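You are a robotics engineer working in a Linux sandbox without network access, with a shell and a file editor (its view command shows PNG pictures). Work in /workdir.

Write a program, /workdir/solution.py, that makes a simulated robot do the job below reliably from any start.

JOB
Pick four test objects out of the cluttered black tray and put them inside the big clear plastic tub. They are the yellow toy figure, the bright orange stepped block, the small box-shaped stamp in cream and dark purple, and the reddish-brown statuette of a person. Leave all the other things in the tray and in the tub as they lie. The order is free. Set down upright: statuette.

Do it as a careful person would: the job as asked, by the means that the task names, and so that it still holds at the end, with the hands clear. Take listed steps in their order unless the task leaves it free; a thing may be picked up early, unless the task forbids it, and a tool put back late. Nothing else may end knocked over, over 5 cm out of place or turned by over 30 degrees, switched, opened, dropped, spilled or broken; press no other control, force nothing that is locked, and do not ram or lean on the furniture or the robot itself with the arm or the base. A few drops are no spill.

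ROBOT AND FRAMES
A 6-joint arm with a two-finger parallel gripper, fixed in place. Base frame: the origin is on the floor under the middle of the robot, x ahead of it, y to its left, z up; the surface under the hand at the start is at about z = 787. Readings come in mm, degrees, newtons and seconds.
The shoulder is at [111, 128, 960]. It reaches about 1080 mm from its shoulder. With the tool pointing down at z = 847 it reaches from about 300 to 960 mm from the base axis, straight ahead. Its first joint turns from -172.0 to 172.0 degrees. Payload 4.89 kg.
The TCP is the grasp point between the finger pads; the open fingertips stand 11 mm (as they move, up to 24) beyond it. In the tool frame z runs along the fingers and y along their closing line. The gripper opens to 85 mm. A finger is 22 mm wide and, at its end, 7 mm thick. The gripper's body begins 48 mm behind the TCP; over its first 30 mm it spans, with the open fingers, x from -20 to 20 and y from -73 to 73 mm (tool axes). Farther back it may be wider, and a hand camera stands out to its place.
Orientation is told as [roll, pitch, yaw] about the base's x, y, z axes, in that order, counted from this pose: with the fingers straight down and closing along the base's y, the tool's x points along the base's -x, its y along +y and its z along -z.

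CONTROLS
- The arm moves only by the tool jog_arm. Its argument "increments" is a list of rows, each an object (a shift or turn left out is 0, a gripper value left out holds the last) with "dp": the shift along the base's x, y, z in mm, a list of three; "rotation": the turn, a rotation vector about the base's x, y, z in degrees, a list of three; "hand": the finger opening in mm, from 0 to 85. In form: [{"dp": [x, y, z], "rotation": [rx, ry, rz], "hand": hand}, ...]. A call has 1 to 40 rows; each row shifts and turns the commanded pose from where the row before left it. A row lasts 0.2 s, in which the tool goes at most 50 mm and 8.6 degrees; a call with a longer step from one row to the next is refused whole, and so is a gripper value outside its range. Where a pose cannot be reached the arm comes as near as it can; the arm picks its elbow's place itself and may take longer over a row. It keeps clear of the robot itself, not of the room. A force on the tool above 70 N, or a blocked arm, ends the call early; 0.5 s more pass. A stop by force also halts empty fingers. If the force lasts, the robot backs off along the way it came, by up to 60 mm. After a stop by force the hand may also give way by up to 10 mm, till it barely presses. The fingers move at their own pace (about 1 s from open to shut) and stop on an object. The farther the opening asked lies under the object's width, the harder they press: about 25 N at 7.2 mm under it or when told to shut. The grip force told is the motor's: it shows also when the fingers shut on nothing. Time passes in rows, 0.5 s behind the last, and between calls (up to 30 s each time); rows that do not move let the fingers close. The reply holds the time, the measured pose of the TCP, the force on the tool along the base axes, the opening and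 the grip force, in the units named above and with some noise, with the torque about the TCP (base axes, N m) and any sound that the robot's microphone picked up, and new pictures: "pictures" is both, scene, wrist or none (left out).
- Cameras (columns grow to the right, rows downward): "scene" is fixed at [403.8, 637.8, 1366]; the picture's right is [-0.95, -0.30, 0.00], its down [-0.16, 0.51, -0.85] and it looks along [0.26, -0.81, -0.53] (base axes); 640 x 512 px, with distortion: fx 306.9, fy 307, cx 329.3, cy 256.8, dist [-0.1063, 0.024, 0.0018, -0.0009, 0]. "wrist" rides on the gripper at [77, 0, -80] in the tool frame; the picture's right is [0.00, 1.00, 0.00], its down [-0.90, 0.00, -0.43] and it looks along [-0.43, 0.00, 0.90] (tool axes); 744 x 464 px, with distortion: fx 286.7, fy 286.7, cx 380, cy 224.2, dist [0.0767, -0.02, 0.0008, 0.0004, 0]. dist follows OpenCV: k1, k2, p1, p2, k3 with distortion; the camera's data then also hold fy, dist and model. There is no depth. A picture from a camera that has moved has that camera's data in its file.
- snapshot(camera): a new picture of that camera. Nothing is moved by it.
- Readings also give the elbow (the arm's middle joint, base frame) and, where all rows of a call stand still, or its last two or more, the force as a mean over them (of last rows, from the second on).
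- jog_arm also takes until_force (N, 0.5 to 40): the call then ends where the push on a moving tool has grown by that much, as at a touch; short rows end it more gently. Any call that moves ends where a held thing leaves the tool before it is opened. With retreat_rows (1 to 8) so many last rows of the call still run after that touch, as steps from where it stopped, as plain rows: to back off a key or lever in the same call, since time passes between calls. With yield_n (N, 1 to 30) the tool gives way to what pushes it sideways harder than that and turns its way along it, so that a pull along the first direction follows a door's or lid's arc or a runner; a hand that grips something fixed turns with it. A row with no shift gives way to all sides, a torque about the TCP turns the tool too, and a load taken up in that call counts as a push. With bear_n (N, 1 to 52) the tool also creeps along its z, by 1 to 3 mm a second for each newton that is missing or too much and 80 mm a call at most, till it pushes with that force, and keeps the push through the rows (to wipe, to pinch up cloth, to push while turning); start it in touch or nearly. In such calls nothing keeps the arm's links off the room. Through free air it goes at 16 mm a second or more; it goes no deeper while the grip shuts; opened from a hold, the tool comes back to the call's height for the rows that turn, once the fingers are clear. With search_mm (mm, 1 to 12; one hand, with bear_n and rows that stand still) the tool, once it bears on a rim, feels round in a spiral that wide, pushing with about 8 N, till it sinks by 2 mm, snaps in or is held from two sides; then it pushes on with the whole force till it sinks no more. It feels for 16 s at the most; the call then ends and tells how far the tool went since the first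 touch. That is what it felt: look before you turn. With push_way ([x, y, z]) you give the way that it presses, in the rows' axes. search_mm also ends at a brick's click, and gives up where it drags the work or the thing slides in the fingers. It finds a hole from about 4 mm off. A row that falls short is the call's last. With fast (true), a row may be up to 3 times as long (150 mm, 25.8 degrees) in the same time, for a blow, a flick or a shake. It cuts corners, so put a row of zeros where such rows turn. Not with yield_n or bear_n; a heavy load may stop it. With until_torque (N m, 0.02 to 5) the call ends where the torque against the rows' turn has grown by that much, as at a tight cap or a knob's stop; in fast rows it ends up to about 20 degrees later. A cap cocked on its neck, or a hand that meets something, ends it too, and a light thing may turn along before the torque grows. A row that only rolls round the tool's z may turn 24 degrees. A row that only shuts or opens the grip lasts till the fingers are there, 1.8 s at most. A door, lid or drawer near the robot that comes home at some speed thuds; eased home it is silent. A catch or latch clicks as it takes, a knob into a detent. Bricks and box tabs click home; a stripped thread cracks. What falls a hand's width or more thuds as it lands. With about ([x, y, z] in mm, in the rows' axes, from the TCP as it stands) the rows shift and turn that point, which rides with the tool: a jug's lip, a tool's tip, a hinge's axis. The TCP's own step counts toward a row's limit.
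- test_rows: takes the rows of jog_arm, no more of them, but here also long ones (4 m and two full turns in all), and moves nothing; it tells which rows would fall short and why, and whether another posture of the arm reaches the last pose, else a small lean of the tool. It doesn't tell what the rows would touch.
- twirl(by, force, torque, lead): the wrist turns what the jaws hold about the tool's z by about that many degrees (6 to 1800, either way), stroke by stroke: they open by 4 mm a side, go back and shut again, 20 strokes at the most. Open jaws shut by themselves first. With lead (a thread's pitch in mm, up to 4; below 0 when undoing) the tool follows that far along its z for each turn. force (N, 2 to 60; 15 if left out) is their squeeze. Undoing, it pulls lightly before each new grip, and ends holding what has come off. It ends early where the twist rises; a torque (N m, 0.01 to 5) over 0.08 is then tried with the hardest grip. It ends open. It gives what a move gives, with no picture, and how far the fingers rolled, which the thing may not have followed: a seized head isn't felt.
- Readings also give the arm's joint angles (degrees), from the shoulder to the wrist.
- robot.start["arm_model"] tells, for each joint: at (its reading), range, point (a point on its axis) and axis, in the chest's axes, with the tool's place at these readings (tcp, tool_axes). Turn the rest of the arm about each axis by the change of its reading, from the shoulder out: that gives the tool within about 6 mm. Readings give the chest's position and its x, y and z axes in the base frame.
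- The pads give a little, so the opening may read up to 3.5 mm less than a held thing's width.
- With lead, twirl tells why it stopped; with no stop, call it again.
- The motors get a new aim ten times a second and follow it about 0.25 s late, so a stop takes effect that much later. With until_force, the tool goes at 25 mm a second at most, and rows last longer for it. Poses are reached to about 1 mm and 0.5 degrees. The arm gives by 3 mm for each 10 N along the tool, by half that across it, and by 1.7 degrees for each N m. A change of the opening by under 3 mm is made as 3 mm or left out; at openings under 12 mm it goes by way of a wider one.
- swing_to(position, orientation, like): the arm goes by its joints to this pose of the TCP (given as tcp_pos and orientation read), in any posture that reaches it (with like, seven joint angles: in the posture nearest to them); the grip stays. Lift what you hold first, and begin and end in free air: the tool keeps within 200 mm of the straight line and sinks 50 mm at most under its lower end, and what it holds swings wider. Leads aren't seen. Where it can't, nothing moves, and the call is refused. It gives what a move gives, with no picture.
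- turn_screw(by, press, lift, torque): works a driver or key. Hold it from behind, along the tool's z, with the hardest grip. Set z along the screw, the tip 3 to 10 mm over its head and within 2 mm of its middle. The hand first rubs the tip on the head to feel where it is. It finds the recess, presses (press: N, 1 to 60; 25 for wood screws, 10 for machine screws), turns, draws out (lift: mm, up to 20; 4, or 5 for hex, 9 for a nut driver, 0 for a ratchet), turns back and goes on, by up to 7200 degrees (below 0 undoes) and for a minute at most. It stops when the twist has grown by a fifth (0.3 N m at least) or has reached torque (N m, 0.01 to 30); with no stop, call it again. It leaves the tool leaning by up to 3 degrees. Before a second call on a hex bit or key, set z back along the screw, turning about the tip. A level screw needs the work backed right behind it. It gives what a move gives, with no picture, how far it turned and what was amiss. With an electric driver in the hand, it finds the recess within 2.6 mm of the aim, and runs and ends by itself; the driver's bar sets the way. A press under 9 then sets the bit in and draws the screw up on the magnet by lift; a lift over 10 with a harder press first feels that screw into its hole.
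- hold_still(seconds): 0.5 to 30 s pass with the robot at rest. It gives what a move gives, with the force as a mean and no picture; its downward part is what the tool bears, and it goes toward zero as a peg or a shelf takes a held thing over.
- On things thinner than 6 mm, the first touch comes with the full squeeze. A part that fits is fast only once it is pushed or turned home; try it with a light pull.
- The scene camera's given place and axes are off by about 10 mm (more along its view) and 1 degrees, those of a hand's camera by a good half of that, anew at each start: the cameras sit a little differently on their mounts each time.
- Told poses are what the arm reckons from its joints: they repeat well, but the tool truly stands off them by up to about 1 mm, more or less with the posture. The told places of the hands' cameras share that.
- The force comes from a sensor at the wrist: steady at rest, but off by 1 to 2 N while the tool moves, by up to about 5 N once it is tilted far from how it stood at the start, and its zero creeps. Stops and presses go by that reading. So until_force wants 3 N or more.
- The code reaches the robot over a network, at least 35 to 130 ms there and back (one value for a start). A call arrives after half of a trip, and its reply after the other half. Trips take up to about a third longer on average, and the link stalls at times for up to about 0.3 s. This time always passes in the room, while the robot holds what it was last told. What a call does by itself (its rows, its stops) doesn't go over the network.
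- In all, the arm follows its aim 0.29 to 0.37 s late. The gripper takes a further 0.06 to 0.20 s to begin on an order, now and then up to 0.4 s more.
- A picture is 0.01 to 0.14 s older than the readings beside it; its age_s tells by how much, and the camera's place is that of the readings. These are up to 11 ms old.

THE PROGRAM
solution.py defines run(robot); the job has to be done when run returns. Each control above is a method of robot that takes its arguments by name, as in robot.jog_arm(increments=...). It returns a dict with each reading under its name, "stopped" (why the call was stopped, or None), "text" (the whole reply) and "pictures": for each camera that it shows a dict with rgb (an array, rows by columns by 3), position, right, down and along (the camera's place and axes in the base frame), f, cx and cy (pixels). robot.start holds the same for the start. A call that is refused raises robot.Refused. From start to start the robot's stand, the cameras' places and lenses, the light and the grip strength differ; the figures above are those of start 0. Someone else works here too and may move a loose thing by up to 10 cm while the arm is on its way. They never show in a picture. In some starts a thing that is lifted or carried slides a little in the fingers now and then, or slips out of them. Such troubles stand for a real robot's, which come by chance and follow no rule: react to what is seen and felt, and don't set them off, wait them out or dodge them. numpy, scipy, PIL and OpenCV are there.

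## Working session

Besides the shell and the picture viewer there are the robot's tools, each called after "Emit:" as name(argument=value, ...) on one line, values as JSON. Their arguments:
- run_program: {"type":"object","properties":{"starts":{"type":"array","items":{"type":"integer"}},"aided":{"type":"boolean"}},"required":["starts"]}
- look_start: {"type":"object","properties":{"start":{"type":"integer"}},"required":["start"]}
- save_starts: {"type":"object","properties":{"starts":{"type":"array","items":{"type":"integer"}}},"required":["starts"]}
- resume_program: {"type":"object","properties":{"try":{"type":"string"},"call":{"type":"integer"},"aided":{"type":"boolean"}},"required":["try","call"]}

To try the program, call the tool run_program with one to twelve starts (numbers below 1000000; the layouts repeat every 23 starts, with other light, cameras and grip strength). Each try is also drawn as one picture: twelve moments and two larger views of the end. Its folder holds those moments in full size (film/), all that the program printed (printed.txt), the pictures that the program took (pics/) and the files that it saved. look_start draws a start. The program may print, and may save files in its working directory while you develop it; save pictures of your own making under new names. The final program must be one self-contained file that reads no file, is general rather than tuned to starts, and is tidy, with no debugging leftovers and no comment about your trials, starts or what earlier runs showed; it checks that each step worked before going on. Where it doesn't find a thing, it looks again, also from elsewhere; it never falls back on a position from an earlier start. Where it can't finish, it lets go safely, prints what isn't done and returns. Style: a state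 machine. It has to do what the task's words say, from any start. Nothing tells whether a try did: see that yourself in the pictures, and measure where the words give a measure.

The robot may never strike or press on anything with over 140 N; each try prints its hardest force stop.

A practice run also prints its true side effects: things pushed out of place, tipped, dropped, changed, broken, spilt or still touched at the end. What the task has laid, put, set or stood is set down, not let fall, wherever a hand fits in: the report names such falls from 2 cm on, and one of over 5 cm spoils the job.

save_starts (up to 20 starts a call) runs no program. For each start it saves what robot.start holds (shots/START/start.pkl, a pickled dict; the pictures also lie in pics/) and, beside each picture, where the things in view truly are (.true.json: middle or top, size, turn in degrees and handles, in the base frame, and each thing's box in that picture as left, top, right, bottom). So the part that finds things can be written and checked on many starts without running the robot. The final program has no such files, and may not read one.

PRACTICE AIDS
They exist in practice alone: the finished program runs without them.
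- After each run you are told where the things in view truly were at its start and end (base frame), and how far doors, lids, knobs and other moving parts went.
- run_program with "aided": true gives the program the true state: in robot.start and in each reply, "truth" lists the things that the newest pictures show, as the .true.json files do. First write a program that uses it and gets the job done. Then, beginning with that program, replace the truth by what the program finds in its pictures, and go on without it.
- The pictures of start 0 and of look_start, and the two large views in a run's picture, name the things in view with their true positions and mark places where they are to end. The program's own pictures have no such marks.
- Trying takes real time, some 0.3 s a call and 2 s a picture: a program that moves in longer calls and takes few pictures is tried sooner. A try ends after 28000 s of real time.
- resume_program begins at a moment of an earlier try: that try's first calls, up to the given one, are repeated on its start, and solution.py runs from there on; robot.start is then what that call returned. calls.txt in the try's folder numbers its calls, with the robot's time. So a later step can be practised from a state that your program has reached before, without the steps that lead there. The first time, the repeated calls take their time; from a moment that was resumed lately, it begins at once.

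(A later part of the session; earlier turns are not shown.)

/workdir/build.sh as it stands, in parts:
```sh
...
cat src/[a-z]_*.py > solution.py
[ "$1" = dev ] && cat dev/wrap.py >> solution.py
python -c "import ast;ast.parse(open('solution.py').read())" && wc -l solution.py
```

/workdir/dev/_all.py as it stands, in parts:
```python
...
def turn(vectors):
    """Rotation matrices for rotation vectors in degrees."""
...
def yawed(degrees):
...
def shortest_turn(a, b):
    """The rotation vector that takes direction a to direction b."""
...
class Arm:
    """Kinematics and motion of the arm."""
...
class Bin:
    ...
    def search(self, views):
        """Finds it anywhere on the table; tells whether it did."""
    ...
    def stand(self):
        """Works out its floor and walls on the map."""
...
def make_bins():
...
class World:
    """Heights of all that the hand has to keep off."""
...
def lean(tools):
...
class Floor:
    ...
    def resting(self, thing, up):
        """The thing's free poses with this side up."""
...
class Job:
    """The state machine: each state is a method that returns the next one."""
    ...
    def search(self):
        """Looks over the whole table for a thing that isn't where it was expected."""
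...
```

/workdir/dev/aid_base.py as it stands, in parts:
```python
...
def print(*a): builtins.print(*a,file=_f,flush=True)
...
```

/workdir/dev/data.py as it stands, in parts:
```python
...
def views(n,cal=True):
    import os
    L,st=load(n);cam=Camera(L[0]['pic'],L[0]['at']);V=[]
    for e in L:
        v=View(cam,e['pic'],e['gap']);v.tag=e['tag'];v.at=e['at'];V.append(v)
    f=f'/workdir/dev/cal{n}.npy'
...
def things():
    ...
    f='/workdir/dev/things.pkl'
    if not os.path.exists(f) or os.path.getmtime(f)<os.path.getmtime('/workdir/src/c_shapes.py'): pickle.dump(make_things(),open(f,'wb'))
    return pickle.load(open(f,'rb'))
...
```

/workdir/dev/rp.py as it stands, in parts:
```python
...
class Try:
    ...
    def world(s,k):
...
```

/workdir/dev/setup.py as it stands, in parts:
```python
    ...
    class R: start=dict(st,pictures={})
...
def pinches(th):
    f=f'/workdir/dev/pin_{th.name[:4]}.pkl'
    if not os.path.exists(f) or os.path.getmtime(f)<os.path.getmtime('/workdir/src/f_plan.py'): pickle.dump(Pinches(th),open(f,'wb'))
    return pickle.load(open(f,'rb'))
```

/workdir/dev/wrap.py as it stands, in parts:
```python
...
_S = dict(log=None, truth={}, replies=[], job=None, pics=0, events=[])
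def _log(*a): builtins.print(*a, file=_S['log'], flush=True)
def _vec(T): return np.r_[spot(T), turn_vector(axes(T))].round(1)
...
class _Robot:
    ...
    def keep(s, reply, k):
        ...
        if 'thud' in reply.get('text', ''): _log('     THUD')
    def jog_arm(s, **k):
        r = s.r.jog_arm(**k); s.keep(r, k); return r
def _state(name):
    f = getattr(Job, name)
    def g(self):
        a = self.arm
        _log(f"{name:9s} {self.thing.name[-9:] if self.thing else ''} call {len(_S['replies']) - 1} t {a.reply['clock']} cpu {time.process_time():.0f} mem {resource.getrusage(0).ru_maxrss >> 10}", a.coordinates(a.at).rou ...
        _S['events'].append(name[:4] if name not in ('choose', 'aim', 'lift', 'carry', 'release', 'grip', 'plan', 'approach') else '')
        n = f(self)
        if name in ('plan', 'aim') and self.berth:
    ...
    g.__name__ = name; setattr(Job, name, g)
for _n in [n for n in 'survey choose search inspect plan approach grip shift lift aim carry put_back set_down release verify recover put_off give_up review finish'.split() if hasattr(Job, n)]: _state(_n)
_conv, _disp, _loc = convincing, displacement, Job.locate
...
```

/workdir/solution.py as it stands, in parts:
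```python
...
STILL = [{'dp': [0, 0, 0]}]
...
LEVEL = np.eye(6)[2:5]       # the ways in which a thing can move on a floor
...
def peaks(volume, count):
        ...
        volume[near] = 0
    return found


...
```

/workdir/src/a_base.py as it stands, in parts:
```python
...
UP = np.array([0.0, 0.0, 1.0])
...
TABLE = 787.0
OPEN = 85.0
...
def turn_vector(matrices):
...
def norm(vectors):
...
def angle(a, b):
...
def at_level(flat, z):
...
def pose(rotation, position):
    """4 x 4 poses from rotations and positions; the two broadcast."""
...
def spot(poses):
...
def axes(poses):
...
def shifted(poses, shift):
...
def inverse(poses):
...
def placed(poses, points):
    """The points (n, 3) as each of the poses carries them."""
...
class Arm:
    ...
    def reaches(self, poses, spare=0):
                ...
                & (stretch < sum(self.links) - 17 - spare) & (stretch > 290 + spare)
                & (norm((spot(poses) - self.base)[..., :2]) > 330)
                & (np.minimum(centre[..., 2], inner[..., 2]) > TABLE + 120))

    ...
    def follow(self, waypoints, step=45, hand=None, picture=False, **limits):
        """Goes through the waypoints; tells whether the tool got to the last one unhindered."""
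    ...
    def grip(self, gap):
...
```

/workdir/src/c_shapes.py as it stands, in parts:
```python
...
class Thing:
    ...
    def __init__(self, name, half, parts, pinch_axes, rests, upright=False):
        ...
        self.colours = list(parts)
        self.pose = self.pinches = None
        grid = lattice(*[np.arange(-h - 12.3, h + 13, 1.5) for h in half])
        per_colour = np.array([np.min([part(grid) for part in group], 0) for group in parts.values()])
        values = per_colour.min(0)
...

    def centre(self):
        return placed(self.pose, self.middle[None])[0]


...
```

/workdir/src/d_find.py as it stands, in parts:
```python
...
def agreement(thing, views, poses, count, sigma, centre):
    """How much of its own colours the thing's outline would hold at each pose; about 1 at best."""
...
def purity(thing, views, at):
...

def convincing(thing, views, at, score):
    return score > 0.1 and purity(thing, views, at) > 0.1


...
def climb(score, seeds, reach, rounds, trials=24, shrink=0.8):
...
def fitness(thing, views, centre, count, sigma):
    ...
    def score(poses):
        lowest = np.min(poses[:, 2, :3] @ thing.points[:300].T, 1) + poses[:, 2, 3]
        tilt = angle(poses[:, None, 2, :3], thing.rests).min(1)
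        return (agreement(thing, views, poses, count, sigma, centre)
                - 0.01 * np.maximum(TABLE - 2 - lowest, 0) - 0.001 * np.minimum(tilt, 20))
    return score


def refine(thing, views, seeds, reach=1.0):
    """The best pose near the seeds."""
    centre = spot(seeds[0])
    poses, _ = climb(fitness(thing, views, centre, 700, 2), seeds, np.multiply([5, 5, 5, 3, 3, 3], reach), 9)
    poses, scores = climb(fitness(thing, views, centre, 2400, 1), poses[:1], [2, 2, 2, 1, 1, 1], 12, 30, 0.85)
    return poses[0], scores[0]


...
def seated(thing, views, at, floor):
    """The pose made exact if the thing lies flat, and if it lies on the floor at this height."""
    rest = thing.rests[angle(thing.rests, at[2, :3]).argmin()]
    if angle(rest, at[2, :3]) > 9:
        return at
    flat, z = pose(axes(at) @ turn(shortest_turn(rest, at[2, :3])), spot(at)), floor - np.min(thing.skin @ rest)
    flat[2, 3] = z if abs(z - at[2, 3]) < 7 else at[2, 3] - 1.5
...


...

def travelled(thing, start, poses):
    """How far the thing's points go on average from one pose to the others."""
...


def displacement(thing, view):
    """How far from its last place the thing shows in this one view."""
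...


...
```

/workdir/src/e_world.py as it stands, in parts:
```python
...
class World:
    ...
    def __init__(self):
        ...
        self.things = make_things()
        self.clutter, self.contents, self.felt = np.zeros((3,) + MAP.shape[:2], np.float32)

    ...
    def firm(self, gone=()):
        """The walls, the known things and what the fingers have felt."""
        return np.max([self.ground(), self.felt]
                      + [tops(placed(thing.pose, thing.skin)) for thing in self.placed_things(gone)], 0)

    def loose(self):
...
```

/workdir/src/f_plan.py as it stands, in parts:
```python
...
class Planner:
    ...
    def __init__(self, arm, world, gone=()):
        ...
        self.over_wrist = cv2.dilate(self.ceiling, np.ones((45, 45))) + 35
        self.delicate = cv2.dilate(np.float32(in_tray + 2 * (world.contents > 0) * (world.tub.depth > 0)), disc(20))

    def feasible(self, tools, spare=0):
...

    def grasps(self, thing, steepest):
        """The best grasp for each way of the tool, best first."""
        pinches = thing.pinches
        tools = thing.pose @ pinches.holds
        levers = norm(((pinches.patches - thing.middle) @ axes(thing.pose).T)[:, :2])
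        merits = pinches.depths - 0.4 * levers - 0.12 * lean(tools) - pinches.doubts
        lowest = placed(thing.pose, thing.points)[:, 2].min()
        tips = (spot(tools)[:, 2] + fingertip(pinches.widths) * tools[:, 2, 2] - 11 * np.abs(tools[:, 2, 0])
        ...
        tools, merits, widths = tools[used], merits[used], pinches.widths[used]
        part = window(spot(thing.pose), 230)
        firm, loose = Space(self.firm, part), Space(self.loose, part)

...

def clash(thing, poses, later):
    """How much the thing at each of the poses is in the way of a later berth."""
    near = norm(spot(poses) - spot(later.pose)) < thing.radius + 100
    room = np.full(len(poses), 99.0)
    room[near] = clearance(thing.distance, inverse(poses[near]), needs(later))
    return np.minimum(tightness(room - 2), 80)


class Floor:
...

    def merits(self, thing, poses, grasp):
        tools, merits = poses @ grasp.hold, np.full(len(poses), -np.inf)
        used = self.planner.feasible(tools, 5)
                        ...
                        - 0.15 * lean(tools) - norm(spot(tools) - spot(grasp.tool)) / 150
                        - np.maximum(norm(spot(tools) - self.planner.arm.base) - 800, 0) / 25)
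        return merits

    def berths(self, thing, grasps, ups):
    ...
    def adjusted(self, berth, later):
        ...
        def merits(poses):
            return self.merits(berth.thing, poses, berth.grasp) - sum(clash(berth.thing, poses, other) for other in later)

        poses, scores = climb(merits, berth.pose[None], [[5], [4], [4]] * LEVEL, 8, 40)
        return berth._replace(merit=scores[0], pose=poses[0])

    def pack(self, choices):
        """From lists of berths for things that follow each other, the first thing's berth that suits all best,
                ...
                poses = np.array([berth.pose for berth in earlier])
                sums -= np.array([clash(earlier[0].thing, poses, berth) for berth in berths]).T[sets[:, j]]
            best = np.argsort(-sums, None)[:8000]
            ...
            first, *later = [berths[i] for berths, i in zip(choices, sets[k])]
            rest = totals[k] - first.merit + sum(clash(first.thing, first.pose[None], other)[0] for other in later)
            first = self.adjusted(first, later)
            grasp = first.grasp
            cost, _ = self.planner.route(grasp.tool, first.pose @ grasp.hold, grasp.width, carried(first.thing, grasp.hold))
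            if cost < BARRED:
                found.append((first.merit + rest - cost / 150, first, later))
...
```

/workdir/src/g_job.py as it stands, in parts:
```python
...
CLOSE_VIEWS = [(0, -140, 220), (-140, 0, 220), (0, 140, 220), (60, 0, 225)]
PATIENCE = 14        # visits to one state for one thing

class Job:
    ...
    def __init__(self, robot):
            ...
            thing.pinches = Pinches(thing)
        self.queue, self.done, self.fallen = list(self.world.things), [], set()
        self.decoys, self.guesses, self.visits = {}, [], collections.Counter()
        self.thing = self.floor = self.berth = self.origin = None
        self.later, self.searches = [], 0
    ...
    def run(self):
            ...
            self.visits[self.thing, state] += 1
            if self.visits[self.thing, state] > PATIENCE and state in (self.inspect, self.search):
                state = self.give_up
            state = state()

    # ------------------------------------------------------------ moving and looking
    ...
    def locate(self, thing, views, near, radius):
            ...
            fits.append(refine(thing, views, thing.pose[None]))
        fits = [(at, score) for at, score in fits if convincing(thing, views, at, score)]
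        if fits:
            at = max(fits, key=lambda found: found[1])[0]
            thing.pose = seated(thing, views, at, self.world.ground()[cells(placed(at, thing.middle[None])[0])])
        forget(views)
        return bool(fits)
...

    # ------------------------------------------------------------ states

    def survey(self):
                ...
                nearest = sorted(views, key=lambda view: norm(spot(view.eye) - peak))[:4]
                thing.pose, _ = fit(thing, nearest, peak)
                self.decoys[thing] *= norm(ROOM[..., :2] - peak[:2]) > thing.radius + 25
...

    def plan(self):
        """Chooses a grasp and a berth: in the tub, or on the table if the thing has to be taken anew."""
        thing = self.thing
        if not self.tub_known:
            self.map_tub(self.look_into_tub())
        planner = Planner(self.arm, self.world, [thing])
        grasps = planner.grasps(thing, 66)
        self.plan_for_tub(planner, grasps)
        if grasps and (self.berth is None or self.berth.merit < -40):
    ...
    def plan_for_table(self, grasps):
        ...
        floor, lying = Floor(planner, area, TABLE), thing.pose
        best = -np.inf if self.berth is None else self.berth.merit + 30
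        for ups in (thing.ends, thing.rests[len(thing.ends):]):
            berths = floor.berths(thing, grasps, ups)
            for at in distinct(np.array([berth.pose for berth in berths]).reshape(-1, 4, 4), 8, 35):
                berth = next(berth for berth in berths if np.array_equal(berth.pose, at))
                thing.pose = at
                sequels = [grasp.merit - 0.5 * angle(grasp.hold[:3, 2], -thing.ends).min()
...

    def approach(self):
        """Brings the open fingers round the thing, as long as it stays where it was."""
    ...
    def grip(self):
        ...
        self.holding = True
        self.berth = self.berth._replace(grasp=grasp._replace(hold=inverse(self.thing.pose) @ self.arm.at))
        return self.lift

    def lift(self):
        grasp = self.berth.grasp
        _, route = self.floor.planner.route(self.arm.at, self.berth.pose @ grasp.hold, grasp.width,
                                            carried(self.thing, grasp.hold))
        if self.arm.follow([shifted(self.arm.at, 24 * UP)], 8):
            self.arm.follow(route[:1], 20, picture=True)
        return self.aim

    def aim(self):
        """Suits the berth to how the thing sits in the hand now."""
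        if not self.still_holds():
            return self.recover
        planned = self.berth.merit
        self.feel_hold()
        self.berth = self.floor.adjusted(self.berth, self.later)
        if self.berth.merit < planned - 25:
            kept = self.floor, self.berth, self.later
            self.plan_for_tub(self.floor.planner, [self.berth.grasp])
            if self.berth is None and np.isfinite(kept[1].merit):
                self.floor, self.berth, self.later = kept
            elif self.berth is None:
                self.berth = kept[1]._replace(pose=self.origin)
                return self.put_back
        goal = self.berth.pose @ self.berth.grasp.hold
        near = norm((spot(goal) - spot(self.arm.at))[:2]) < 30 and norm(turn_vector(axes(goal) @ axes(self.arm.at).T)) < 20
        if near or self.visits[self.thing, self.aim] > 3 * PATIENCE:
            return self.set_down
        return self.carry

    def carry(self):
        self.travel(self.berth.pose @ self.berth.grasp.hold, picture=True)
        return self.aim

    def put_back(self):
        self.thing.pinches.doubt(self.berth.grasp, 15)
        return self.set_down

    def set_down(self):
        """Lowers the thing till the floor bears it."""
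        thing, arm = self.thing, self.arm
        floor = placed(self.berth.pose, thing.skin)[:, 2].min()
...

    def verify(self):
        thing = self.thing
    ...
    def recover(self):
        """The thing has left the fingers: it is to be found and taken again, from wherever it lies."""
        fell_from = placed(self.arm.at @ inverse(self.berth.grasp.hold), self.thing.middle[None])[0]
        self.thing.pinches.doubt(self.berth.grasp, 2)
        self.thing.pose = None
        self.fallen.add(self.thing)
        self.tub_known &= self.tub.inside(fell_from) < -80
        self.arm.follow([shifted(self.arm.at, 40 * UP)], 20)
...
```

```bash
cd /workdir && python - <<'EOF'
def sub(p,*pairs):
    s=open(p).read()
    for a,b in pairs:
        assert s.count(a)==1,(p,a,s.count(a))
        s=s.replace(a,b)
    open(p,'w').write(s)
sub('src/a_base.py',("[..., :2]) > 330)","[..., :2]) > 275)"))
sub('src/c_shapes.py',("        self.pose = self.pinches = None\n","        self.pose = self.pinches = None\n        self.blocked = []       # poses at which it could not be set down\n"),
("""    def centre(self):
        return placed(self.pose, self.middle[None])[0]
""","""    def centre(self, at=None):
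        return placed(self.pose if at is None else at, self.middle[None])[0]

    def tilt(self, poses):
        \"\"\"How far it is from lying still on a level floor.\"\"\"
        return angle(poses[..., None, 2, :3], self.rests).min(-1)

    def moved(self, start, poses):
        \"\"\"How far its points go on average from one pose to the others.\"\"\"
        return norm(placed(poses, self.points[:30]) - placed(start, self.points[:30])).mean(-1)
"""))
s=open('src/d_find.py').read()
a=s.index('def travelled');b=s.index('def displacement')
s=s[:a]+s[b:]
s=s.replace('travelled(thing, ','thing.moved(')
open('src/d_find.py','w').write(s)
sub('src/d_find.py',
("""def convincing(thing, views, at, score):
    return score > 0.1 and purity(thing, views, at) > 0.1
""","""def convincing(thing, views, at):
    return agreement(thing, views, at[None], 1200, 1, spot(at))[0] > 0.1 and purity(thing, views, at) > 0.1
"""),
("""        tilt = angle(poses[:, None, 2, :3], thing.rests).min(1)
        return (agreement(thing, views, poses, count, sigma, centre)
                - 0.01 * np.maximum(TABLE - 2 - lowest, 0) - 0.001 * np.minimum(tilt, 20))
    return score
""","""        return (agreement(thing, views, poses, count, sigma, centre)
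                - 0.01 * np.maximum(TABLE - 2 - lowest, 0) - 0.001 * np.minimum(thing.tilt(poses), 20))
    return score


def likeliest(thing, views, poses):
    \"\"\"The pose that suits the views best; one that lies flat is preferred to one that needs a support.\"\"\"
    scores = fitness(thing, views, spot(poses).mean(0), 2400, 1)(poses)
    return poses[np.argmax(scores + 0.07 * np.abs(scores) * (thing.tilt(poses) < 7))]
"""),
("""def refine(thing, views, seeds, reach=1.0):""","""def refine(thing, views, seeds):"""),
("""    poses, _ = climb(fitness(thing, views, centre, 700, 2), seeds, np.multiply([5, 5, 5, 3, 3, 3], reach), 9)
    poses, scores = climb(fitness(thing, views, centre, 2400, 1), poses[:1], [2, 2, 2, 1, 1, 1], 12, 30, 0.85)
    return poses[0], scores[0]
""","""    poses, _ = climb(fitness(thing, views, centre, 700, 2), seeds, [5, 5, 5, 3, 3, 3], 9)
    best = likeliest(thing, views, poses)
    return climb(fitness(thing, views, centre, 2400, 1), best[None], [2, 2, 2, 1, 1, 1], 12, 30, 0.85)[0][0]
"""),
("""    rest = thing.rests[angle(thing.rests, at[2, :3]).argmin()]
    if angle(rest, at[2, :3]) > 9:
        return at
""","""    if thing.tilt(at) > 9:
        return at
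    rest = thing.rests[angle(thing.rests, at[2, :3]).argmin()]
"""))
sub('src/e_world.py',("self.clutter, self.contents, self.felt = np.zeros((3,)","self.clutter, self.contents = np.zeros((2,)"),
('''        """The walls, the known things and what the fingers have felt."""
        return np.max([self.ground(), self.felt]
                      + [tops(placed(thing.pose, thing.skin)) for thing in self.placed_things(gone)], 0)
''','''        """The walls and the known things."""
        return np.max([self.ground()] + [tops(placed(thing.pose, thing.skin)) for thing in self.placed_things(gone)], 0)
'''))
sub('src/f_plan.py',
("""        self.delicate = cv2.dilate(np.float32(in_tray + 2 * (world.contents > 0) * (world.tub.depth > 0)), disc(20))
""","""        awkward = in_tray | (norm(MAP - arm.base[:2]) < 400)
        self.delicate = cv2.dilate(np.float32(awkward + 2 * (world.contents > 0) * (world.tub.depth > 0)), disc(20))
"""),
("""                        - np.maximum(norm(spot(tools) - self.planner.arm.base) - 800, 0) / 25)
""","""                        - np.maximum(norm(spot(tools) - self.planner.arm.base) - 800, 0) / 25
                        - sum(3 * lack(thing.moved(at, poses), 20) for at in thing.blocked))
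"""))
p='src/g_job.py'
s=open(p).read()
a=s.index('    def plan(self):');b=s.index('    def approach(self):')
s=s[:a]+'''    def plan(self):
        """Chooses a grasp and a berth."""
        if not self.tub_known:
            self.map_tub(self.look_into_tub())
        self.choose_berth(Planner(self.arm, self.world, [self.thing]).grasps(self.thing, 66))
        return self.put_off if self.berth is None else self.approach

'''+s[b:]
a=s.index('    # ------------------------------------------------------------ states')
s=s[:a]+'''    # ------------------------------------------------------------ where to put a thing

    def choose_berth(self, grasps):
        """A berth in the tub; or on the table if the thing is better taken anew from there."""
        self.berth, self.later = None, []
        if grasps:
            self.berth_in_tub(grasps)
            if self.berth is None or self.berth.merit < -40:
                self.berth_on_table(grasps)

    def berth_in_tub(self, grasps):
        self.floor = Floor(Planner(self.arm, self.world, [self.thing]), self.tub.depth > 0, TABLE + self.tub.floor)
        choices = [self.floor.berths(self.thing, grasps, self.thing.ends)]
        if choices[0]:
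            for k, other in enumerate(self.queue[1:], 2):
                if other.pose is not None:
                    likely = Planner(self.arm, self.world, self.queue[:k]).grasps(other, other.pose, 40)
                    choices.append(self.floor.berths(other, likely, other.ends))
            self.berth, self.later = self.floor.pack([berths for berths in choices if berths])

    def berth_on_table(self, grasps):
        thing, radius = self.thing, norm(MAP - self.arm.base[:2])
        area = ((self.tub.depth < -90) & (self.tub.depth > -290) & (self.tray.depth < -200)
                & (radius > 400) & (radius < 650))
        if not self.table_known and not self.holding:
            self.world.sense_floor(self.look_round(at_level(MAP[area].mean(0), TABLE + 60)), area, TABLE)
            self.table_known = True
        floor = Floor(Planner(self.arm, self.world, [thing]), area, TABLE)
        options = [(thing.ends, 25), (thing.rests[len(thing.ends):], 25)]
        if self.holding:
            options.append(([-grasps[0].hold[:3, 2]], 90))
        for ups, handicap in options:
            berth = floor.stopover(thing, grasps, ups)
            if berth and (self.berth is None or berth.merit - handicap > self.berth.merit + 30):
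                self.floor, self.berth, self.later = floor, berth._replace(merit=berth.merit - handicap - 30), []

'''+s[a:]
a=s.index('    def lift(self):');b=s.index('    def verify(self):')
s=s[:a]+'''    def lift(self):
        grasp = self.berth.grasp
        _, route = self.floor.planner.route(self.arm.at, self.berth.pose @ grasp.hold, grasp.width,
                                            carried(self.thing, grasp.hold))
        if self.arm.follow([shifted(self.arm.at, 24 * UP)], 8):
            self.arm.follow(route[:1], 20, picture=True)
        return self.aim

    def aim(self):
        """Suits the berth to how the thing sits in the hand now."""
        if not self.still_holds():
            return self.recover
        expected = self.floor.merits(self.thing, self.berth.pose[None], self.berth.grasp, fresh=True)[0]
        self.feel_hold()
        self.berth = self.floor.adjusted(self.berth, self.later)
        if self.floor.merits(self.thing, self.berth.pose[None], self.berth.grasp)[0] < expected - 25:
            self.choose_berth([self.berth.grasp])
        if self.berth is None:
            return self.let_go
        goal = self.berth.pose @ self.berth.grasp.hold
        swing = norm(turn_vector(axes(goal) @ axes(self.arm.at).T))
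        return self.set_down if norm((spot(goal) - spot(self.arm.at))[:2]) < 30 and swing < 20 else self.carry

    def carry(self):
        self.travel(self.berth.pose @ self.berth.grasp.hold, picture=True)
        return self.aim

    def set_down(self):
        """Lowers the thing till the floor bears it; if something else is in the way, it aims anew."""
        thing, arm, goal = self.thing, self.arm, self.berth.pose @ self.berth.grasp.hold
        if self.travel(goal) and arm.follow([shifted(goal, 16 * UP)], 5, until_force=4):
            arm.follow([shifted(goal, -14 * UP)], 3, until_force=4)
        if not self.still_holds():
            return self.recover
        if abs(arm.at[2, 3] - goal[2, 3]) > 4:
            self.feel_hold()
        at = arm.at @ inverse(self.berth.grasp.hold)
        height = placed(at, thing.skin)[:, 2].min() - self.floor.z
        askew = angle(at[2, :3], self.berth.pose[2, :3])
        if (height < 6 and askew < 12) if thing.upright else (height < 9 + 5 * len(thing.blocked) and askew < 35):
            return self.release
        if height >= 6:
            thing.blocked.append(self.berth.pose)
        self.travel(arm.at, picture=True)
        return self.aim

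    def release(self):
        self.thing.pose = self.arm.at @ inverse(self.berth.grasp.hold)
        self.arm.grip(min(max(self.berth.grasp.width, self.arm.gap) + RELEASE, OPEN))
        self.holding = False
        self.withdraw()
        self.guesses = [self.thing.centre()]
        return self.verify if self.tub.inside(self.thing.centre()) > 0 else self.inspect

    def let_go(self):
        """There is no berth for the held thing: lowers it where it is till it is borne, and opens the hand."""
        self.arm.follow([pose(axes(self.arm.at), at_level(spot(self.arm.at)[:2], TABLE))], 5, until_force=4)
        self.arm.grip(min(self.arm.gap + RELEASE, OPEN))
        self.holding, self.tub_known = False, False
        self.thing.pose, self.guesses = None, [spot(self.arm.at)]
        self.withdraw()
        return self.inspect

'''+s[b:]
open(p,'w').write(s)
sub(p,("PATIENCE = 14 ","PATIENCE = 30 "),
("self.queue, self.done, self.fallen = list(self.world.things), [], set()","self.queue, self.done = list(self.world.things), []"),
("self.thing = self.floor = self.berth = self.origin = None","self.thing = self.floor = self.berth = None"),
("""            if self.visits[self.thing, state] > PATIENCE and state in (self.inspect, self.search):
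                state = self.give_up
            state = state()
""","""            if self.visits[self.thing, state] > PATIENCE and state in (self.inspect, self.aim):
                state = self.let_go if self.holding else self.give_up
            state = state()
"""),
("""        fits = [(at, score) for at, score in fits if convincing(thing, views, at, score)]
        if fits:
            at = max(fits, key=lambda found: found[1])[0]
            thing.pose = seated(thing, views, at, self.world.ground()[cells(placed(at, thing.middle[None])[0])])
""","""        fits = [at for at in fits if convincing(thing, views, at)]
        if fits:
            at = likeliest(thing, views, np.array(fits))
            thing.pose = seated(thing, views, at, self.world.ground()[cells(thing.centre(at))])
"""),
("thing.pose, _ = fit(thing, nearest, peak)","thing.pose = fit(thing, nearest, peak)"),
(".grasps(self.thing, 66))",".grasps(self.thing, self.thing.pose, 66))"),
("fell_from = placed(self.arm.at @ inverse(self.berth.grasp.hold), self.thing.middle[None])[0]","fell_from = self.thing.centre(self.arm.at @ inverse(self.berth.grasp.hold))"),
("        self.fallen.add(self.thing)\n",""))
sub('src/f_plan.py',
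('''    def grasps(self, thing, steepest):
        """The best grasp for each way of the tool, best first."""
        pinches = thing.pinches
        tools = thing.pose @ pinches.holds
        levers = norm(((pinches.patches - thing.middle) @ axes(thing.pose).T)[:, :2])
''','''    def grasps(self, thing, at, steepest):
        """The best grasp for each way of the tool on the thing at this pose, best first."""
        pinches = thing.pinches
        tools = at @ pinches.holds
        levers = norm(((pinches.patches - thing.middle) @ axes(at).T)[:, :2])
'''),
("lowest = placed(thing.pose, thing.points)","lowest = placed(at, thing.points)"),
("part = window(spot(thing.pose), 230)","part = window(spot(at), 230)"),
("    def merits(self, thing, poses, grasp):\n","    def merits(self, thing, poses, grasp, fresh=False):\n"),
("for at in thing.blocked))","for at in thing.blocked if not fresh))"),
("""            grasp = first.grasp
            cost, _ = self.planner.route(grasp.tool, first.pose @ grasp.hold, grasp.width, carried(first.thing, grasp.hold))
""","""            cost = self.way_to(first)[0]
"""),
("""    def pack(self, choices):""","""    def way_to(self, berth):
        grasp = berth.grasp
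        return self.planner.route(grasp.tool, berth.pose @ grasp.hold, grasp.width, carried(berth.thing, grasp.hold))

    def stopover(self, thing, grasps, ups):
        \"\"\"The berth from which the thing can best be taken again, with the merit of both grasps; or None.\"\"\"
        berths, found = self.berths(thing, grasps, ups), []
        while berths and len(found) < 8:
            berth = berths[0]
            if self.way_to(berth)[0] < BARRED:
                sequels = [grasp.merit - 0.5 * angle(grasp.hold[:3, 2], -thing.ends).min()
                           for grasp in self.planner.grasps(thing, berth.pose, 66)]
                found.append(berth._replace(merit=berth.merit + max(sequels, default=-200)))
            berths = [other for other in berths if norm(turn_vector(axes(other.pose) @ axes(berth.pose).T)) > 35]
        return max(found, key=lambda berth: berth.merit, default=None)

    def pack(self, choices):"""))
sub('dev/wrap.py',("def convincing(thing, views, at, score):\n    ok = _conv(thing, views, at, score);","def convincing(thing, views, at):\n    ok = _conv(thing, views, at); score = agreement(thing, views, at[None], 1200, 1, spot(at))[0];"),
("carry put_back set_down","carry let_go set_down"))
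EOF
./build.sh dev; cd dev; O=-d python th1.py 010_start4 010_start0 | grep disp | tr '\n' ';'
```

```text
1751 solution.py
010_start4 19 disp 0 0.4;010_start4 20 disp 0 0.4;010_start4 59 disp 0 0.3;010_start4 60 disp 0 0.4;010_start4 71 disp 0 0.3;010_start4 72 disp 0 0.2;010_start4 89 disp 0 0.3;010_start4 90 disp 0 0.2;010_start4 102 disp 0 0.2;010_start4 103 disp 0 0.3;010_start4 120 disp 0 0.2;010_start4 121 disp 0 0.2;010_start4 188 disp 0 0.2;010_start4 189 disp 0 0.2;010_start4 228 disp 0 0.3;010_start4 229 disp 0 0.3;010_start4 249 disp 0 0.2;010_start4 250 disp 0 0.2;010_start0 19 disp 0 0.2;010_start0 20 disp 0 0.2;010_start0 41 disp 0 0.2;010_start0 42 disp 0 0.2;010_start0 72 disp 0 0.3;010_start0 73 disp 0 0.2;010_start0 95 disp 0 0.2;010_start0 96 disp 0 0.2;
```

```bash
cd /workdir && cat > dev/ed.py <<'EOF'
def sub(p,*pairs):
    p='/workdir/'+p;s=open(p).read()
    for a,b in pairs:
        assert s.count(a)==1,(p,a,s.count(a))
        s=s.replace(a,b)
    open(p,'w').write(s)
def cut(p,a,b,new):
    "replace from marker a up to marker b"
    p='/workdir/'+p;s=open(p).read();assert s.count(a)==1,(a,s.count(a))
    i=s.index(a);j=len(s) if b is None else s.index(b,i)
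    open(p,'w').write(s[:i]+new+s[j:])
EOF
cd dev && python - <<'EOF'
from ed import *
sub('src/f_plan.py',
("    def merits(self, thing, poses, grasp, fresh=False):\n","    def merits(self, thing, poses, grasp):\n"),
(" if not fresh))","))"),
("""def clash(thing, poses, later):
    \"\"\"How much the thing at each of the poses is in the way of a later berth.\"\"\"
    near = norm(spot(poses) - spot(later.pose)) < thing.radius + 100
    room = np.full(len(poses), 99.0)
    room[near] = clearance(thing.distance, inverse(poses[near]), needs(later))
    return np.minimum(tightness(room - 2), 80)
""","""def clash(thing, poses, later):
    \"\"\"How much the thing at each of the poses is in the way of the later berths.\"\"\"
    total = np.zeros(len(poses))
    for berth in later:
        near = norm(spot(poses) - spot(berth.pose)) < thing.radius + 100
        total[near] += np.minimum(tightness(clearance(thing.distance, inverse(poses[near]), needs(berth)) - 2), 80)
    return total
"""),
("""            return self.merits(berth.thing, poses, berth.grasp) - sum(clash(berth.thing, poses, other) for other in later)

        poses, scores = climb(merits, berth.pose[None], [[5], [4], [4]] * LEVEL, 8, 40)
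        return berth._replace(merit=scores[0], pose=poses[0])
""","""            return self.merits(berth.thing, poses, berth.grasp) - clash(berth.thing, poses, later)

        poses, _ = climb(merits, berth.pose[None], [[5], [4], [4]] * LEVEL, 8, 40)
        return berth._replace(merit=self.merits(berth.thing, poses, berth.grasp)[0], pose=poses[0])
"""),
("""        \"\"\"The berth from which the thing can best be taken again, with the merit of both grasps; or None.\"\"\"
        berths, found = self.berths(thing, grasps, ups), []
        while berths and len(found) < 8:
""","""        \"\"\"Berths from which the thing can be taken again, each with the merit of both steps.\"\"\"
        berths, found = self.berths(thing, grasps, ups), []
        while berths and len(found) < 6:
"""),
("def stopover(","def stopovers("),
("found.append(berth._replace(merit=berth.merit + max(sequels, default=-200)))","found.append((berth.merit + max(sequels, default=-200), berth))"),
("        return max(found, key=lambda berth: berth.merit, default=None)\n","        return found\n"),
("clash(earlier[0].thing, poses, berth) for","clash(earlier[0].thing, poses, [berth]) for"),
("""            rest = totals[k] - first.merit + sum(clash(first.thing, first.pose[None], other)[0] for other in later)
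            first = self.adjusted(first, later)
""","""            rest = totals[k] - first.merit + clash(first.thing, first.pose[None], later)[0]
            first = self.adjusted(first, later)
            rest -= clash(first.thing, first.pose[None], later)[0]
"""))
sub('src/g_job.py',
("""        for ups, handicap in options:
            berth = floor.stopover(thing, grasps, ups)
            if berth and (self.berth is None or berth.merit - handicap > self.berth.merit + 30):
                self.floor, self.berth, self.later = floor, berth._replace(merit=berth.merit - handicap - 30), []
""","""        best = -np.inf if self.berth is None else self.berth.merit
        for ups, handicap in options:
            for merit, berth in floor.stopovers(thing, grasps, ups):
                if merit - handicap > best:
                    best, self.floor, self.berth, self.later = merit - handicap, floor, berth, []
"""),
("[(thing.ends, 25), (thing.rests[len(thing.ends):], 25)]","[(thing.ends, 50), (thing.rests[len(thing.ends):], 55)]"),
("[:3, 2]], 90))","[:3, 2]], 120))"),
("""        grasp = self.berth.grasp
        _, route = self.floor.planner.route(self.arm.at, self.berth.pose @ grasp.hold, grasp.width,
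                                            carried(self.thing, grasp.hold))
""","""        _, route = self.floor.way_to(self.berth)
"""),
("grasp._replace(hold=inverse(self.thing.pose) @ self.arm.at))","grasp._replace(tool=self.arm.at, hold=inverse(self.thing.pose) @ self.arm.at))"),
("        expected = self.floor.merits(self.thing, self.berth.pose[None], self.berth.grasp, fresh=True)[0]\n","        expected = self.berth.merit\n"),
("        if self.floor.merits(self.thing, self.berth.pose[None], self.berth.grasp)[0] < expected - 25:","        if self.berth.merit < expected - 25:"))
sub('dev/wrap.py',
("""    def jog_arm(s, **k):
""","""    def jog_arm(s, **k):
        job, rows = _S['job'], k['increments']
        if _INJECT and job and job.holding and _S['state'] == 'carry' and len(rows) > 8 and 'until_force' not in k:
            n = _S['drops'][job.thing.name] = _S['drops'].get(job.thing.name, 0) + 1
            if _RNG.random() < (_INJECT[job.world.things.index(job.thing)] if n == 1 else 0.1):
                i = _RNG.integers(0, len(rows) - 3); rows = [dict(r) for r in rows[:i + 3]]; rows[i]['hand'] = min(85, job.arm.gap + 14)
                s.keep(s.r.jog_arm(increments=rows), k); r = dict(s.r.jog_arm(increments=[{'hand': 0}] + STILL * 2))
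                r['stopped'] = 'PRACTICE DROP'; _S['events'].append('DROP'); s.keep(r, k); return r
"""),
("def _log(*a)","import os\n_INJECT = None\n_RNG = np.random.default_rng(int(os.getcwd().split('start')[-1]) if 'start' in os.getcwd() else 0); _S['drops'] = {}\ndef _log(*a)"),
("        a = self.arm\n","        a = self.arm; _S['job'], _S['state'] = self, name\n"))
EOF
cd .. && cat > build.sh <<'EOF'
#!/bin/sh
cd /workdir
cat src/[a-z]_*.py > solution.py
[ "$1" = dev ] && sed "s/^_INJECT = None/_INJECT = ${2:-None}/" dev/wrap.py >> solution.py
python -c "import ast;ast.parse(open('solution.py').read())" && wc -l solution.py
EOF
./build.sh dev "(0.4,0.4,0.4,1.0)"; python -m pyflakes solution.py 2>&1 | head
```

```text
1762 solution.py
python3.13: No module named pyflakes
```

```bash
cd /workdir/dev && cat > tp2.py <<'EOF'
"offline: plan for fallen things at random places"
from rp import *
import time,os
from setup import pinches
def job_at(T,call):
    w=T.world(call);J=Job.__new__(Job);J.arm=Arm(types.SimpleNamespace(start=T.R[0][1]))
    W=J.world=World.__new__(World);W.tub,W.tray=make_bins();W.things=things()
    for b,p in zip((W.tub,W.tray),w['bins']): b.pose=p;b.stand()
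    J.tub,J.tray=W.tub,W.tray
    W.contents=np.float32(w['loose']*(W.tub.depth>0));W.clutter=np.float32(w['loose']*(W.tub.depth<=0))
    for t,p in zip(W.things,w['poses']): t.pose=p;t.pinches=pinches(t)
    J.holding=False;J.table_known=J.tub_known=True;J.camera=T.cam
    return J
if __name__=='__main__':
    T=Try(sys.argv[1]);k=int(sys.argv[2]);zone=sys.argv[3];rng=np.random.default_rng(int(sys.argv[5]) if len(sys.argv)>5 else 0)
    calls=[int(re.search(r'call (\d+)',l).group(1)) for l in T.log if l.startswith('plan') and ['block','figure','stamp','statuette'][k] in l]
    J=job_at(T,calls[0]);W=J.world;th=J.thing=W.things[k];J.queue=W.things[k:]
    area={'tub':(W.tub.depth>10)&(MAP[...,0]<950),'tray':(W.tray.depth>10)&(MAP[...,0]<W.tray.pose[0,3]-90),'table':(W.tub.depth<-50)&(W.tray.depth<-50)&(MAP[...,0]<620)&(MAP[...,0]>400)&(abs(MAP[...,1]+100)<400)}[zone]
    z={'tub':790,'tray':803,'table':787}[zone]
    F=Floor(Planner(J.arm,W,[th]),area,z)
    for i in range(int(sys.argv[4])):
        r=rng.integers(1 if k==3 else 0,len(th.rests));P=F.resting(th,th.rests[r]);P=P[F.room(th,P,600)>0];th.pose=P[rng.integers(len(P))]
        out=f'rest {r} at {spot(th.pose).round()}'
        for step in range(4):
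            t0=time.time();G=Planner(J.arm,W,[th]).grasps(th,th.pose,66);J.choose_berth(G);b=J.berth
            if b is None: out+=f' NONE ({len(G)} grasps)';break
            out+=f' | g{b.grasp.merit:.0f} d{b.grasp.width:.0f} lean {lean(b.grasp.tool):.0f}>{lean(b.pose@b.grasp.hold):.0f} b{b.merit:.0f} {"TUB" if J.floor.z==790 else "table"} up {angle(b.pose[:3,2],UP):.0f} {time.time()-t0:.0f}s'
            if J.floor.z==790: break
            th.pose=b.pose
        print(out,flush=True)
EOF
cat setup.py | head -20; (python tp2.py 010_start3 3 tub 10 > o1.txt 2>&1 & python tp2.py 010_start1 3 tray 6 > o2.txt 2>&1; python tp2.py 010_start1 3 table 6 >> o2.txt 2>&1; wait); cat o1.txt o2.txt
```

```text
from data import *
import time,sys,os
import _all
def world(n):
    V,T,st=views(n)
    class R: start=dict(st,pictures={})
    arm=Arm(R)
    TH=things();_all.make_things=lambda:TH
    W=World()
    for b,o in zip((W.tub,W.tray),((890,-322,787),(850,141,787))):
        b.pose=pose(np.eye(3),o+SHIFT[n]);b.stand()
    for k,th in enumerate(TH):
        th.pose=true_pose(T,k);th.pose[2,3]+=803-placed(th.pose,th.skin)[:,2].min()
    W.sense_floor(V[7:13],W.tub.depth>3,790)
    return V,T,arm,W,TH
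def pinches(th):
    f=f'/workdir/dev/pin_{th.name[:4]}.pkl'
    if not os.path.exists(f) or os.path.getmtime(f)<os.path.getmtime('/workdir/src/f_plan.py'): pickle.dump(Pinches(th),open(f,'wb'))
    return pickle.load(open(f,'rb'))
Still running in the background as job /tmp/bash_jobs.1000/91774d856d30 (pid 3800).
```

```bash
cd /workdir/dev; cat o1.txt o2.txt; ps aux | grep tp2 | head
```

```text
rest 4 at [ 856. -448.  816.] | g29 d57 lean 0>0 b28 table up 105 11s | g34 d57 lean 0>0 b34 table up 105 24s | g34 d57 lean 0>0 b34 table up 105 22s | g34 d57 lean 0>0 b34 table up 105 22s
rest 3 at [ 944. -408.  816.] | g-5 d57 lean 30>30 b-12 table up 105 12s | g34 d57 lean 0>0 b34 table up 105 32s | g34 d57 lean 0>0 b34 table up 105 32s | g34 d57 lean 0>0 b34 table up 105 29s
rest 2 at [ 936. -400.  815.] NONE (4 grasps)
rest 1 at [ 912. -408.  814.] | g-8 d69 lean 23>23 b-13 table up 97 19s | g30 d69 lean 8>8 b29 table up 97 29s | g30 d69 lean 8>8 b29 table up 97 32s | g30 d69 lean 8>8 b29 table up 97 28s
rest 1 at [ 856. -456.  814.] | g30 d69 lean 8>8 b27 table up 97 15s | g30 d69 lean 8>8 b29 table up 97 29s | g30 d69 lean 8>8 b29 table up 97 30s | g30 d69 lean 8>8 b29 table up 97 28s
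rest 3 at [ 944. -424.  816.] | g7 d35 lean 21>21 b1 table up 105 21s | g34 d57 lean 0>0 b34 table up 105 34s | g34 d57 lean 0>0 b34 table up 105 32s | g34 d57 lean 0>0 b34 table up 105 28s
rest 4 at [744. 128. 829.] | g30 d57 lean 0>0 b27 table up 105 20s | g34 d57 lean 0>0 b34 table up 105 17s | g34 d57 lean 0>0 b34 table up 105 18s | g34 d57 lean 0>0 b34 table up 105 17s
rest 3 at [672. 208. 829.] | g34 d57 lean 0>0 b31 table up 105 23s | g34 d57 lean 0>0 b34 table up 105 24s | g34 d57 lean 0>0 b34 table up 105 24s | g34 d57 lean 0>0 b34 table up 105 20s
rest 2 at [672. 232. 828.] | g18 d14 lean 30>30 b10 table up 96 21s | g11 d54 lean 66>30 b-4 TUB up 0 3s
rest 1 at [704. 216. 827.] | g30 d69 lean 8>8 b26 table up 97 28s | g30 d69 lean 8>8 b29 table up 97 21s | g30 d69 lean 8>8 b29 table up 97 23s | g30 d69 lean 8>8 b29 table up 97 19s
rest 1 at [736. 176. 827.] | g20 d69 lean 8>8 b16 table up 97 20s | g30 d69 lean 8>8 b29 table up 97 17s | g30 d69 lean 8>8 b29 table up 97 20s | g30 d69 lean 8>8 b29 table up 97 19s
rest 3 at [656.  96. 829.] | g34 d57 lean 0>0 b32 table up 105 20s | g34 d57 lean 0>0 b34 table up 105 22s | g34 d57 lean 0>0 b34 table up 105 25s | g34 d57 lean 0>0 b34 table up 105 22s
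rest 4 at [448. 128. 813.] | g34 d57 lean 0>0 b32 table up 105 31s | g34 d57 lean 0>0 b34 table up 105 25s | g34 d57 lean 0>0 b34 table up 105 24s | g34 d57 lean 0>0 b34 table up 105 25s
agent     3835  0.0  0.0   4320  2684 ?        S    10:19   0:00 grep tp2
```

```bash
cd /workdir/dev; kill -- -$(cat /tmp/bash_jobs.1000/91774d856d30/pid); cat > t.py <<'EOF'
from tp2 import *
T=Try('010_start1');J=job_at(T,85);W=J.world;th=J.thing=W.things[3];J.queue=[th]
P=Planner(J.arm,W,[th]);pi=th.pinches
a=angle(pi.holds[:,:3,2],-UP)
for ax in (0,1):
  for lo in range(0,100,15):
    m=(abs(a-lo)<2)&(abs(pi.holds[:,ax,1])>.9)
    if m.any(): print('axis',ax,'angle',lo,m.sum(),'widths',np.unique((pi.widths[m]//5*5)),'depth max',pi.depths[m].max())
for r in range(1,5):
    up=th.rests[r];at=pose(yawed(90)@turn(shortest_turn(up,UP)),[480,-300,787-np.min(th.skin@up)])
    print('rest',r,'head dir',at[:3,2])
    for g in P.grasps(th,at,70):
        a=angle(g.hold[:3,2],-UP)
        if a<80: print('  merit %.0f lean %.0f fromhead %.0f w %.0f'%(g.merit,lean(g.tool),a,g.width),'tcp',spot(g.hold).round(),'patch',g.patch.round())
EOF
python t.py
```

```text
axis 0 angle 0 174 widths [25. 30.] depth max 34.0
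axis 0 angle 15 436 widths [25. 30. 55.] depth max 36.0
axis 0 angle 30 764 widths [25. 30. 55.] depth max 36.0
axis 0 angle 45 1076 widths [25. 30. 55.] depth max 36.0
axis 0 angle 60 1254 widths [25. 30. 45. 55.] depth max 36.0
axis 0 angle 75 1254 widths [25. 30. 45. 55.] depth max 36.0
axis 0 angle 90 1164 widths [25. 30. 45. 55.] depth max 36.0
axis 1 angle 0 146 widths [25. 50.] depth max 20.0
axis 1 angle 15 378 widths [25. 50. 65.] depth max 36.0
axis 1 angle 30 648 widths [25. 50. 65.] depth max 36.0
axis 1 angle 45 942 widths [25. 50. 65.] depth max 36.0
axis 1 angle 60 1186 widths [25. 50. 65.] depth max 36.0
axis 1 angle 75 1374 widths [25. 50. 65.] depth max 36.0
axis 1 angle 90 1320 widths [25. 50. 65.] depth max 36.0
rest 1 head dir [ 0.    0.99 -0.13]
  merit 27 lean 22 fromhead 75 w 69 tcp [ -2.   0. -28.] patch [ -2.   0. -32.]
  merit 27 lean 22 fromhead 75 w 69 tcp [ -2.   0. -28.] patch [ -2.   0. -32.]
  merit 24 lean 37 fromhead 60 w 69 tcp [ -8.   0. -34.] patch [ -8.   0. -35.]
  merit 24 lean 37 fromhead 60 w 69 tcp [ -8.   0. -34.] patch [ -8.   0. -35.]
  merit 22 lean 52 fromhead 45 w 69 tcp [-14.   0. -43.] patch [-19.   0. -37.]
  merit 22 lean 52 fromhead 45 w 69 tcp [-14.   0. -43.] patch [-19.   0. -37.]
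rest 2 head dir [ 0.  -1.  -0.1]
  merit 27 lean 21 fromhead 75 w 69 tcp [  8.   0. -28.] patch [  8.   0. -32.]
  merit 27 lean 21 fromhead 75 w 69 tcp [  8.   0. -28.] patch [  8.   0. -32.]
  merit 24 lean 36 fromhead 60 w 69 tcp [  4.   0. -34.] patch [  5.   0. -35.]
  merit 24 lean 36 fromhead 60 w 69 tcp [  4.   0. -34.] patch [  5.   0. -35.]
  merit 17 lean 51 fromhead 45 w 69 tcp [ 21.   0. -44.] patch [ 23.   0. -39.]
  merit 17 lean 51 fromhead 45 w 69 tcp [ 21.   0. -44.] patch [ 23.   0. -39.]
  merit 11 lean 66 fromhead 30 w 54 tcp [-2.  0. -0.] patch [ 1.  0. -6.]
rest 3 head dir [ 0.97 -0.   -0.25]
  merit 28 lean 30 fromhead 75 w 57 tcp [  0.  16. -30.] patch [  0.  14. -33.]
rest 4 head dir [-0.97  0.   -0.25]
  merit 29 lean 30 fromhead 75 w 57 tcp [  0. -17. -27.] patch [  0. -14. -32.]
  merit 29 lean 30 fromhead 75 w 57 tcp [  0. -17. -27.] patch [  0. -14. -32.]
  merit 26 lean 45 fromhead 60 w 57 tcp [  0. -18. -34.] patch [  0. -17. -36.]
  merit 26 lean 45 fromhead 60 w 57 tcp [  0. -18. -34.] patch [  0. -17. -36.]
```

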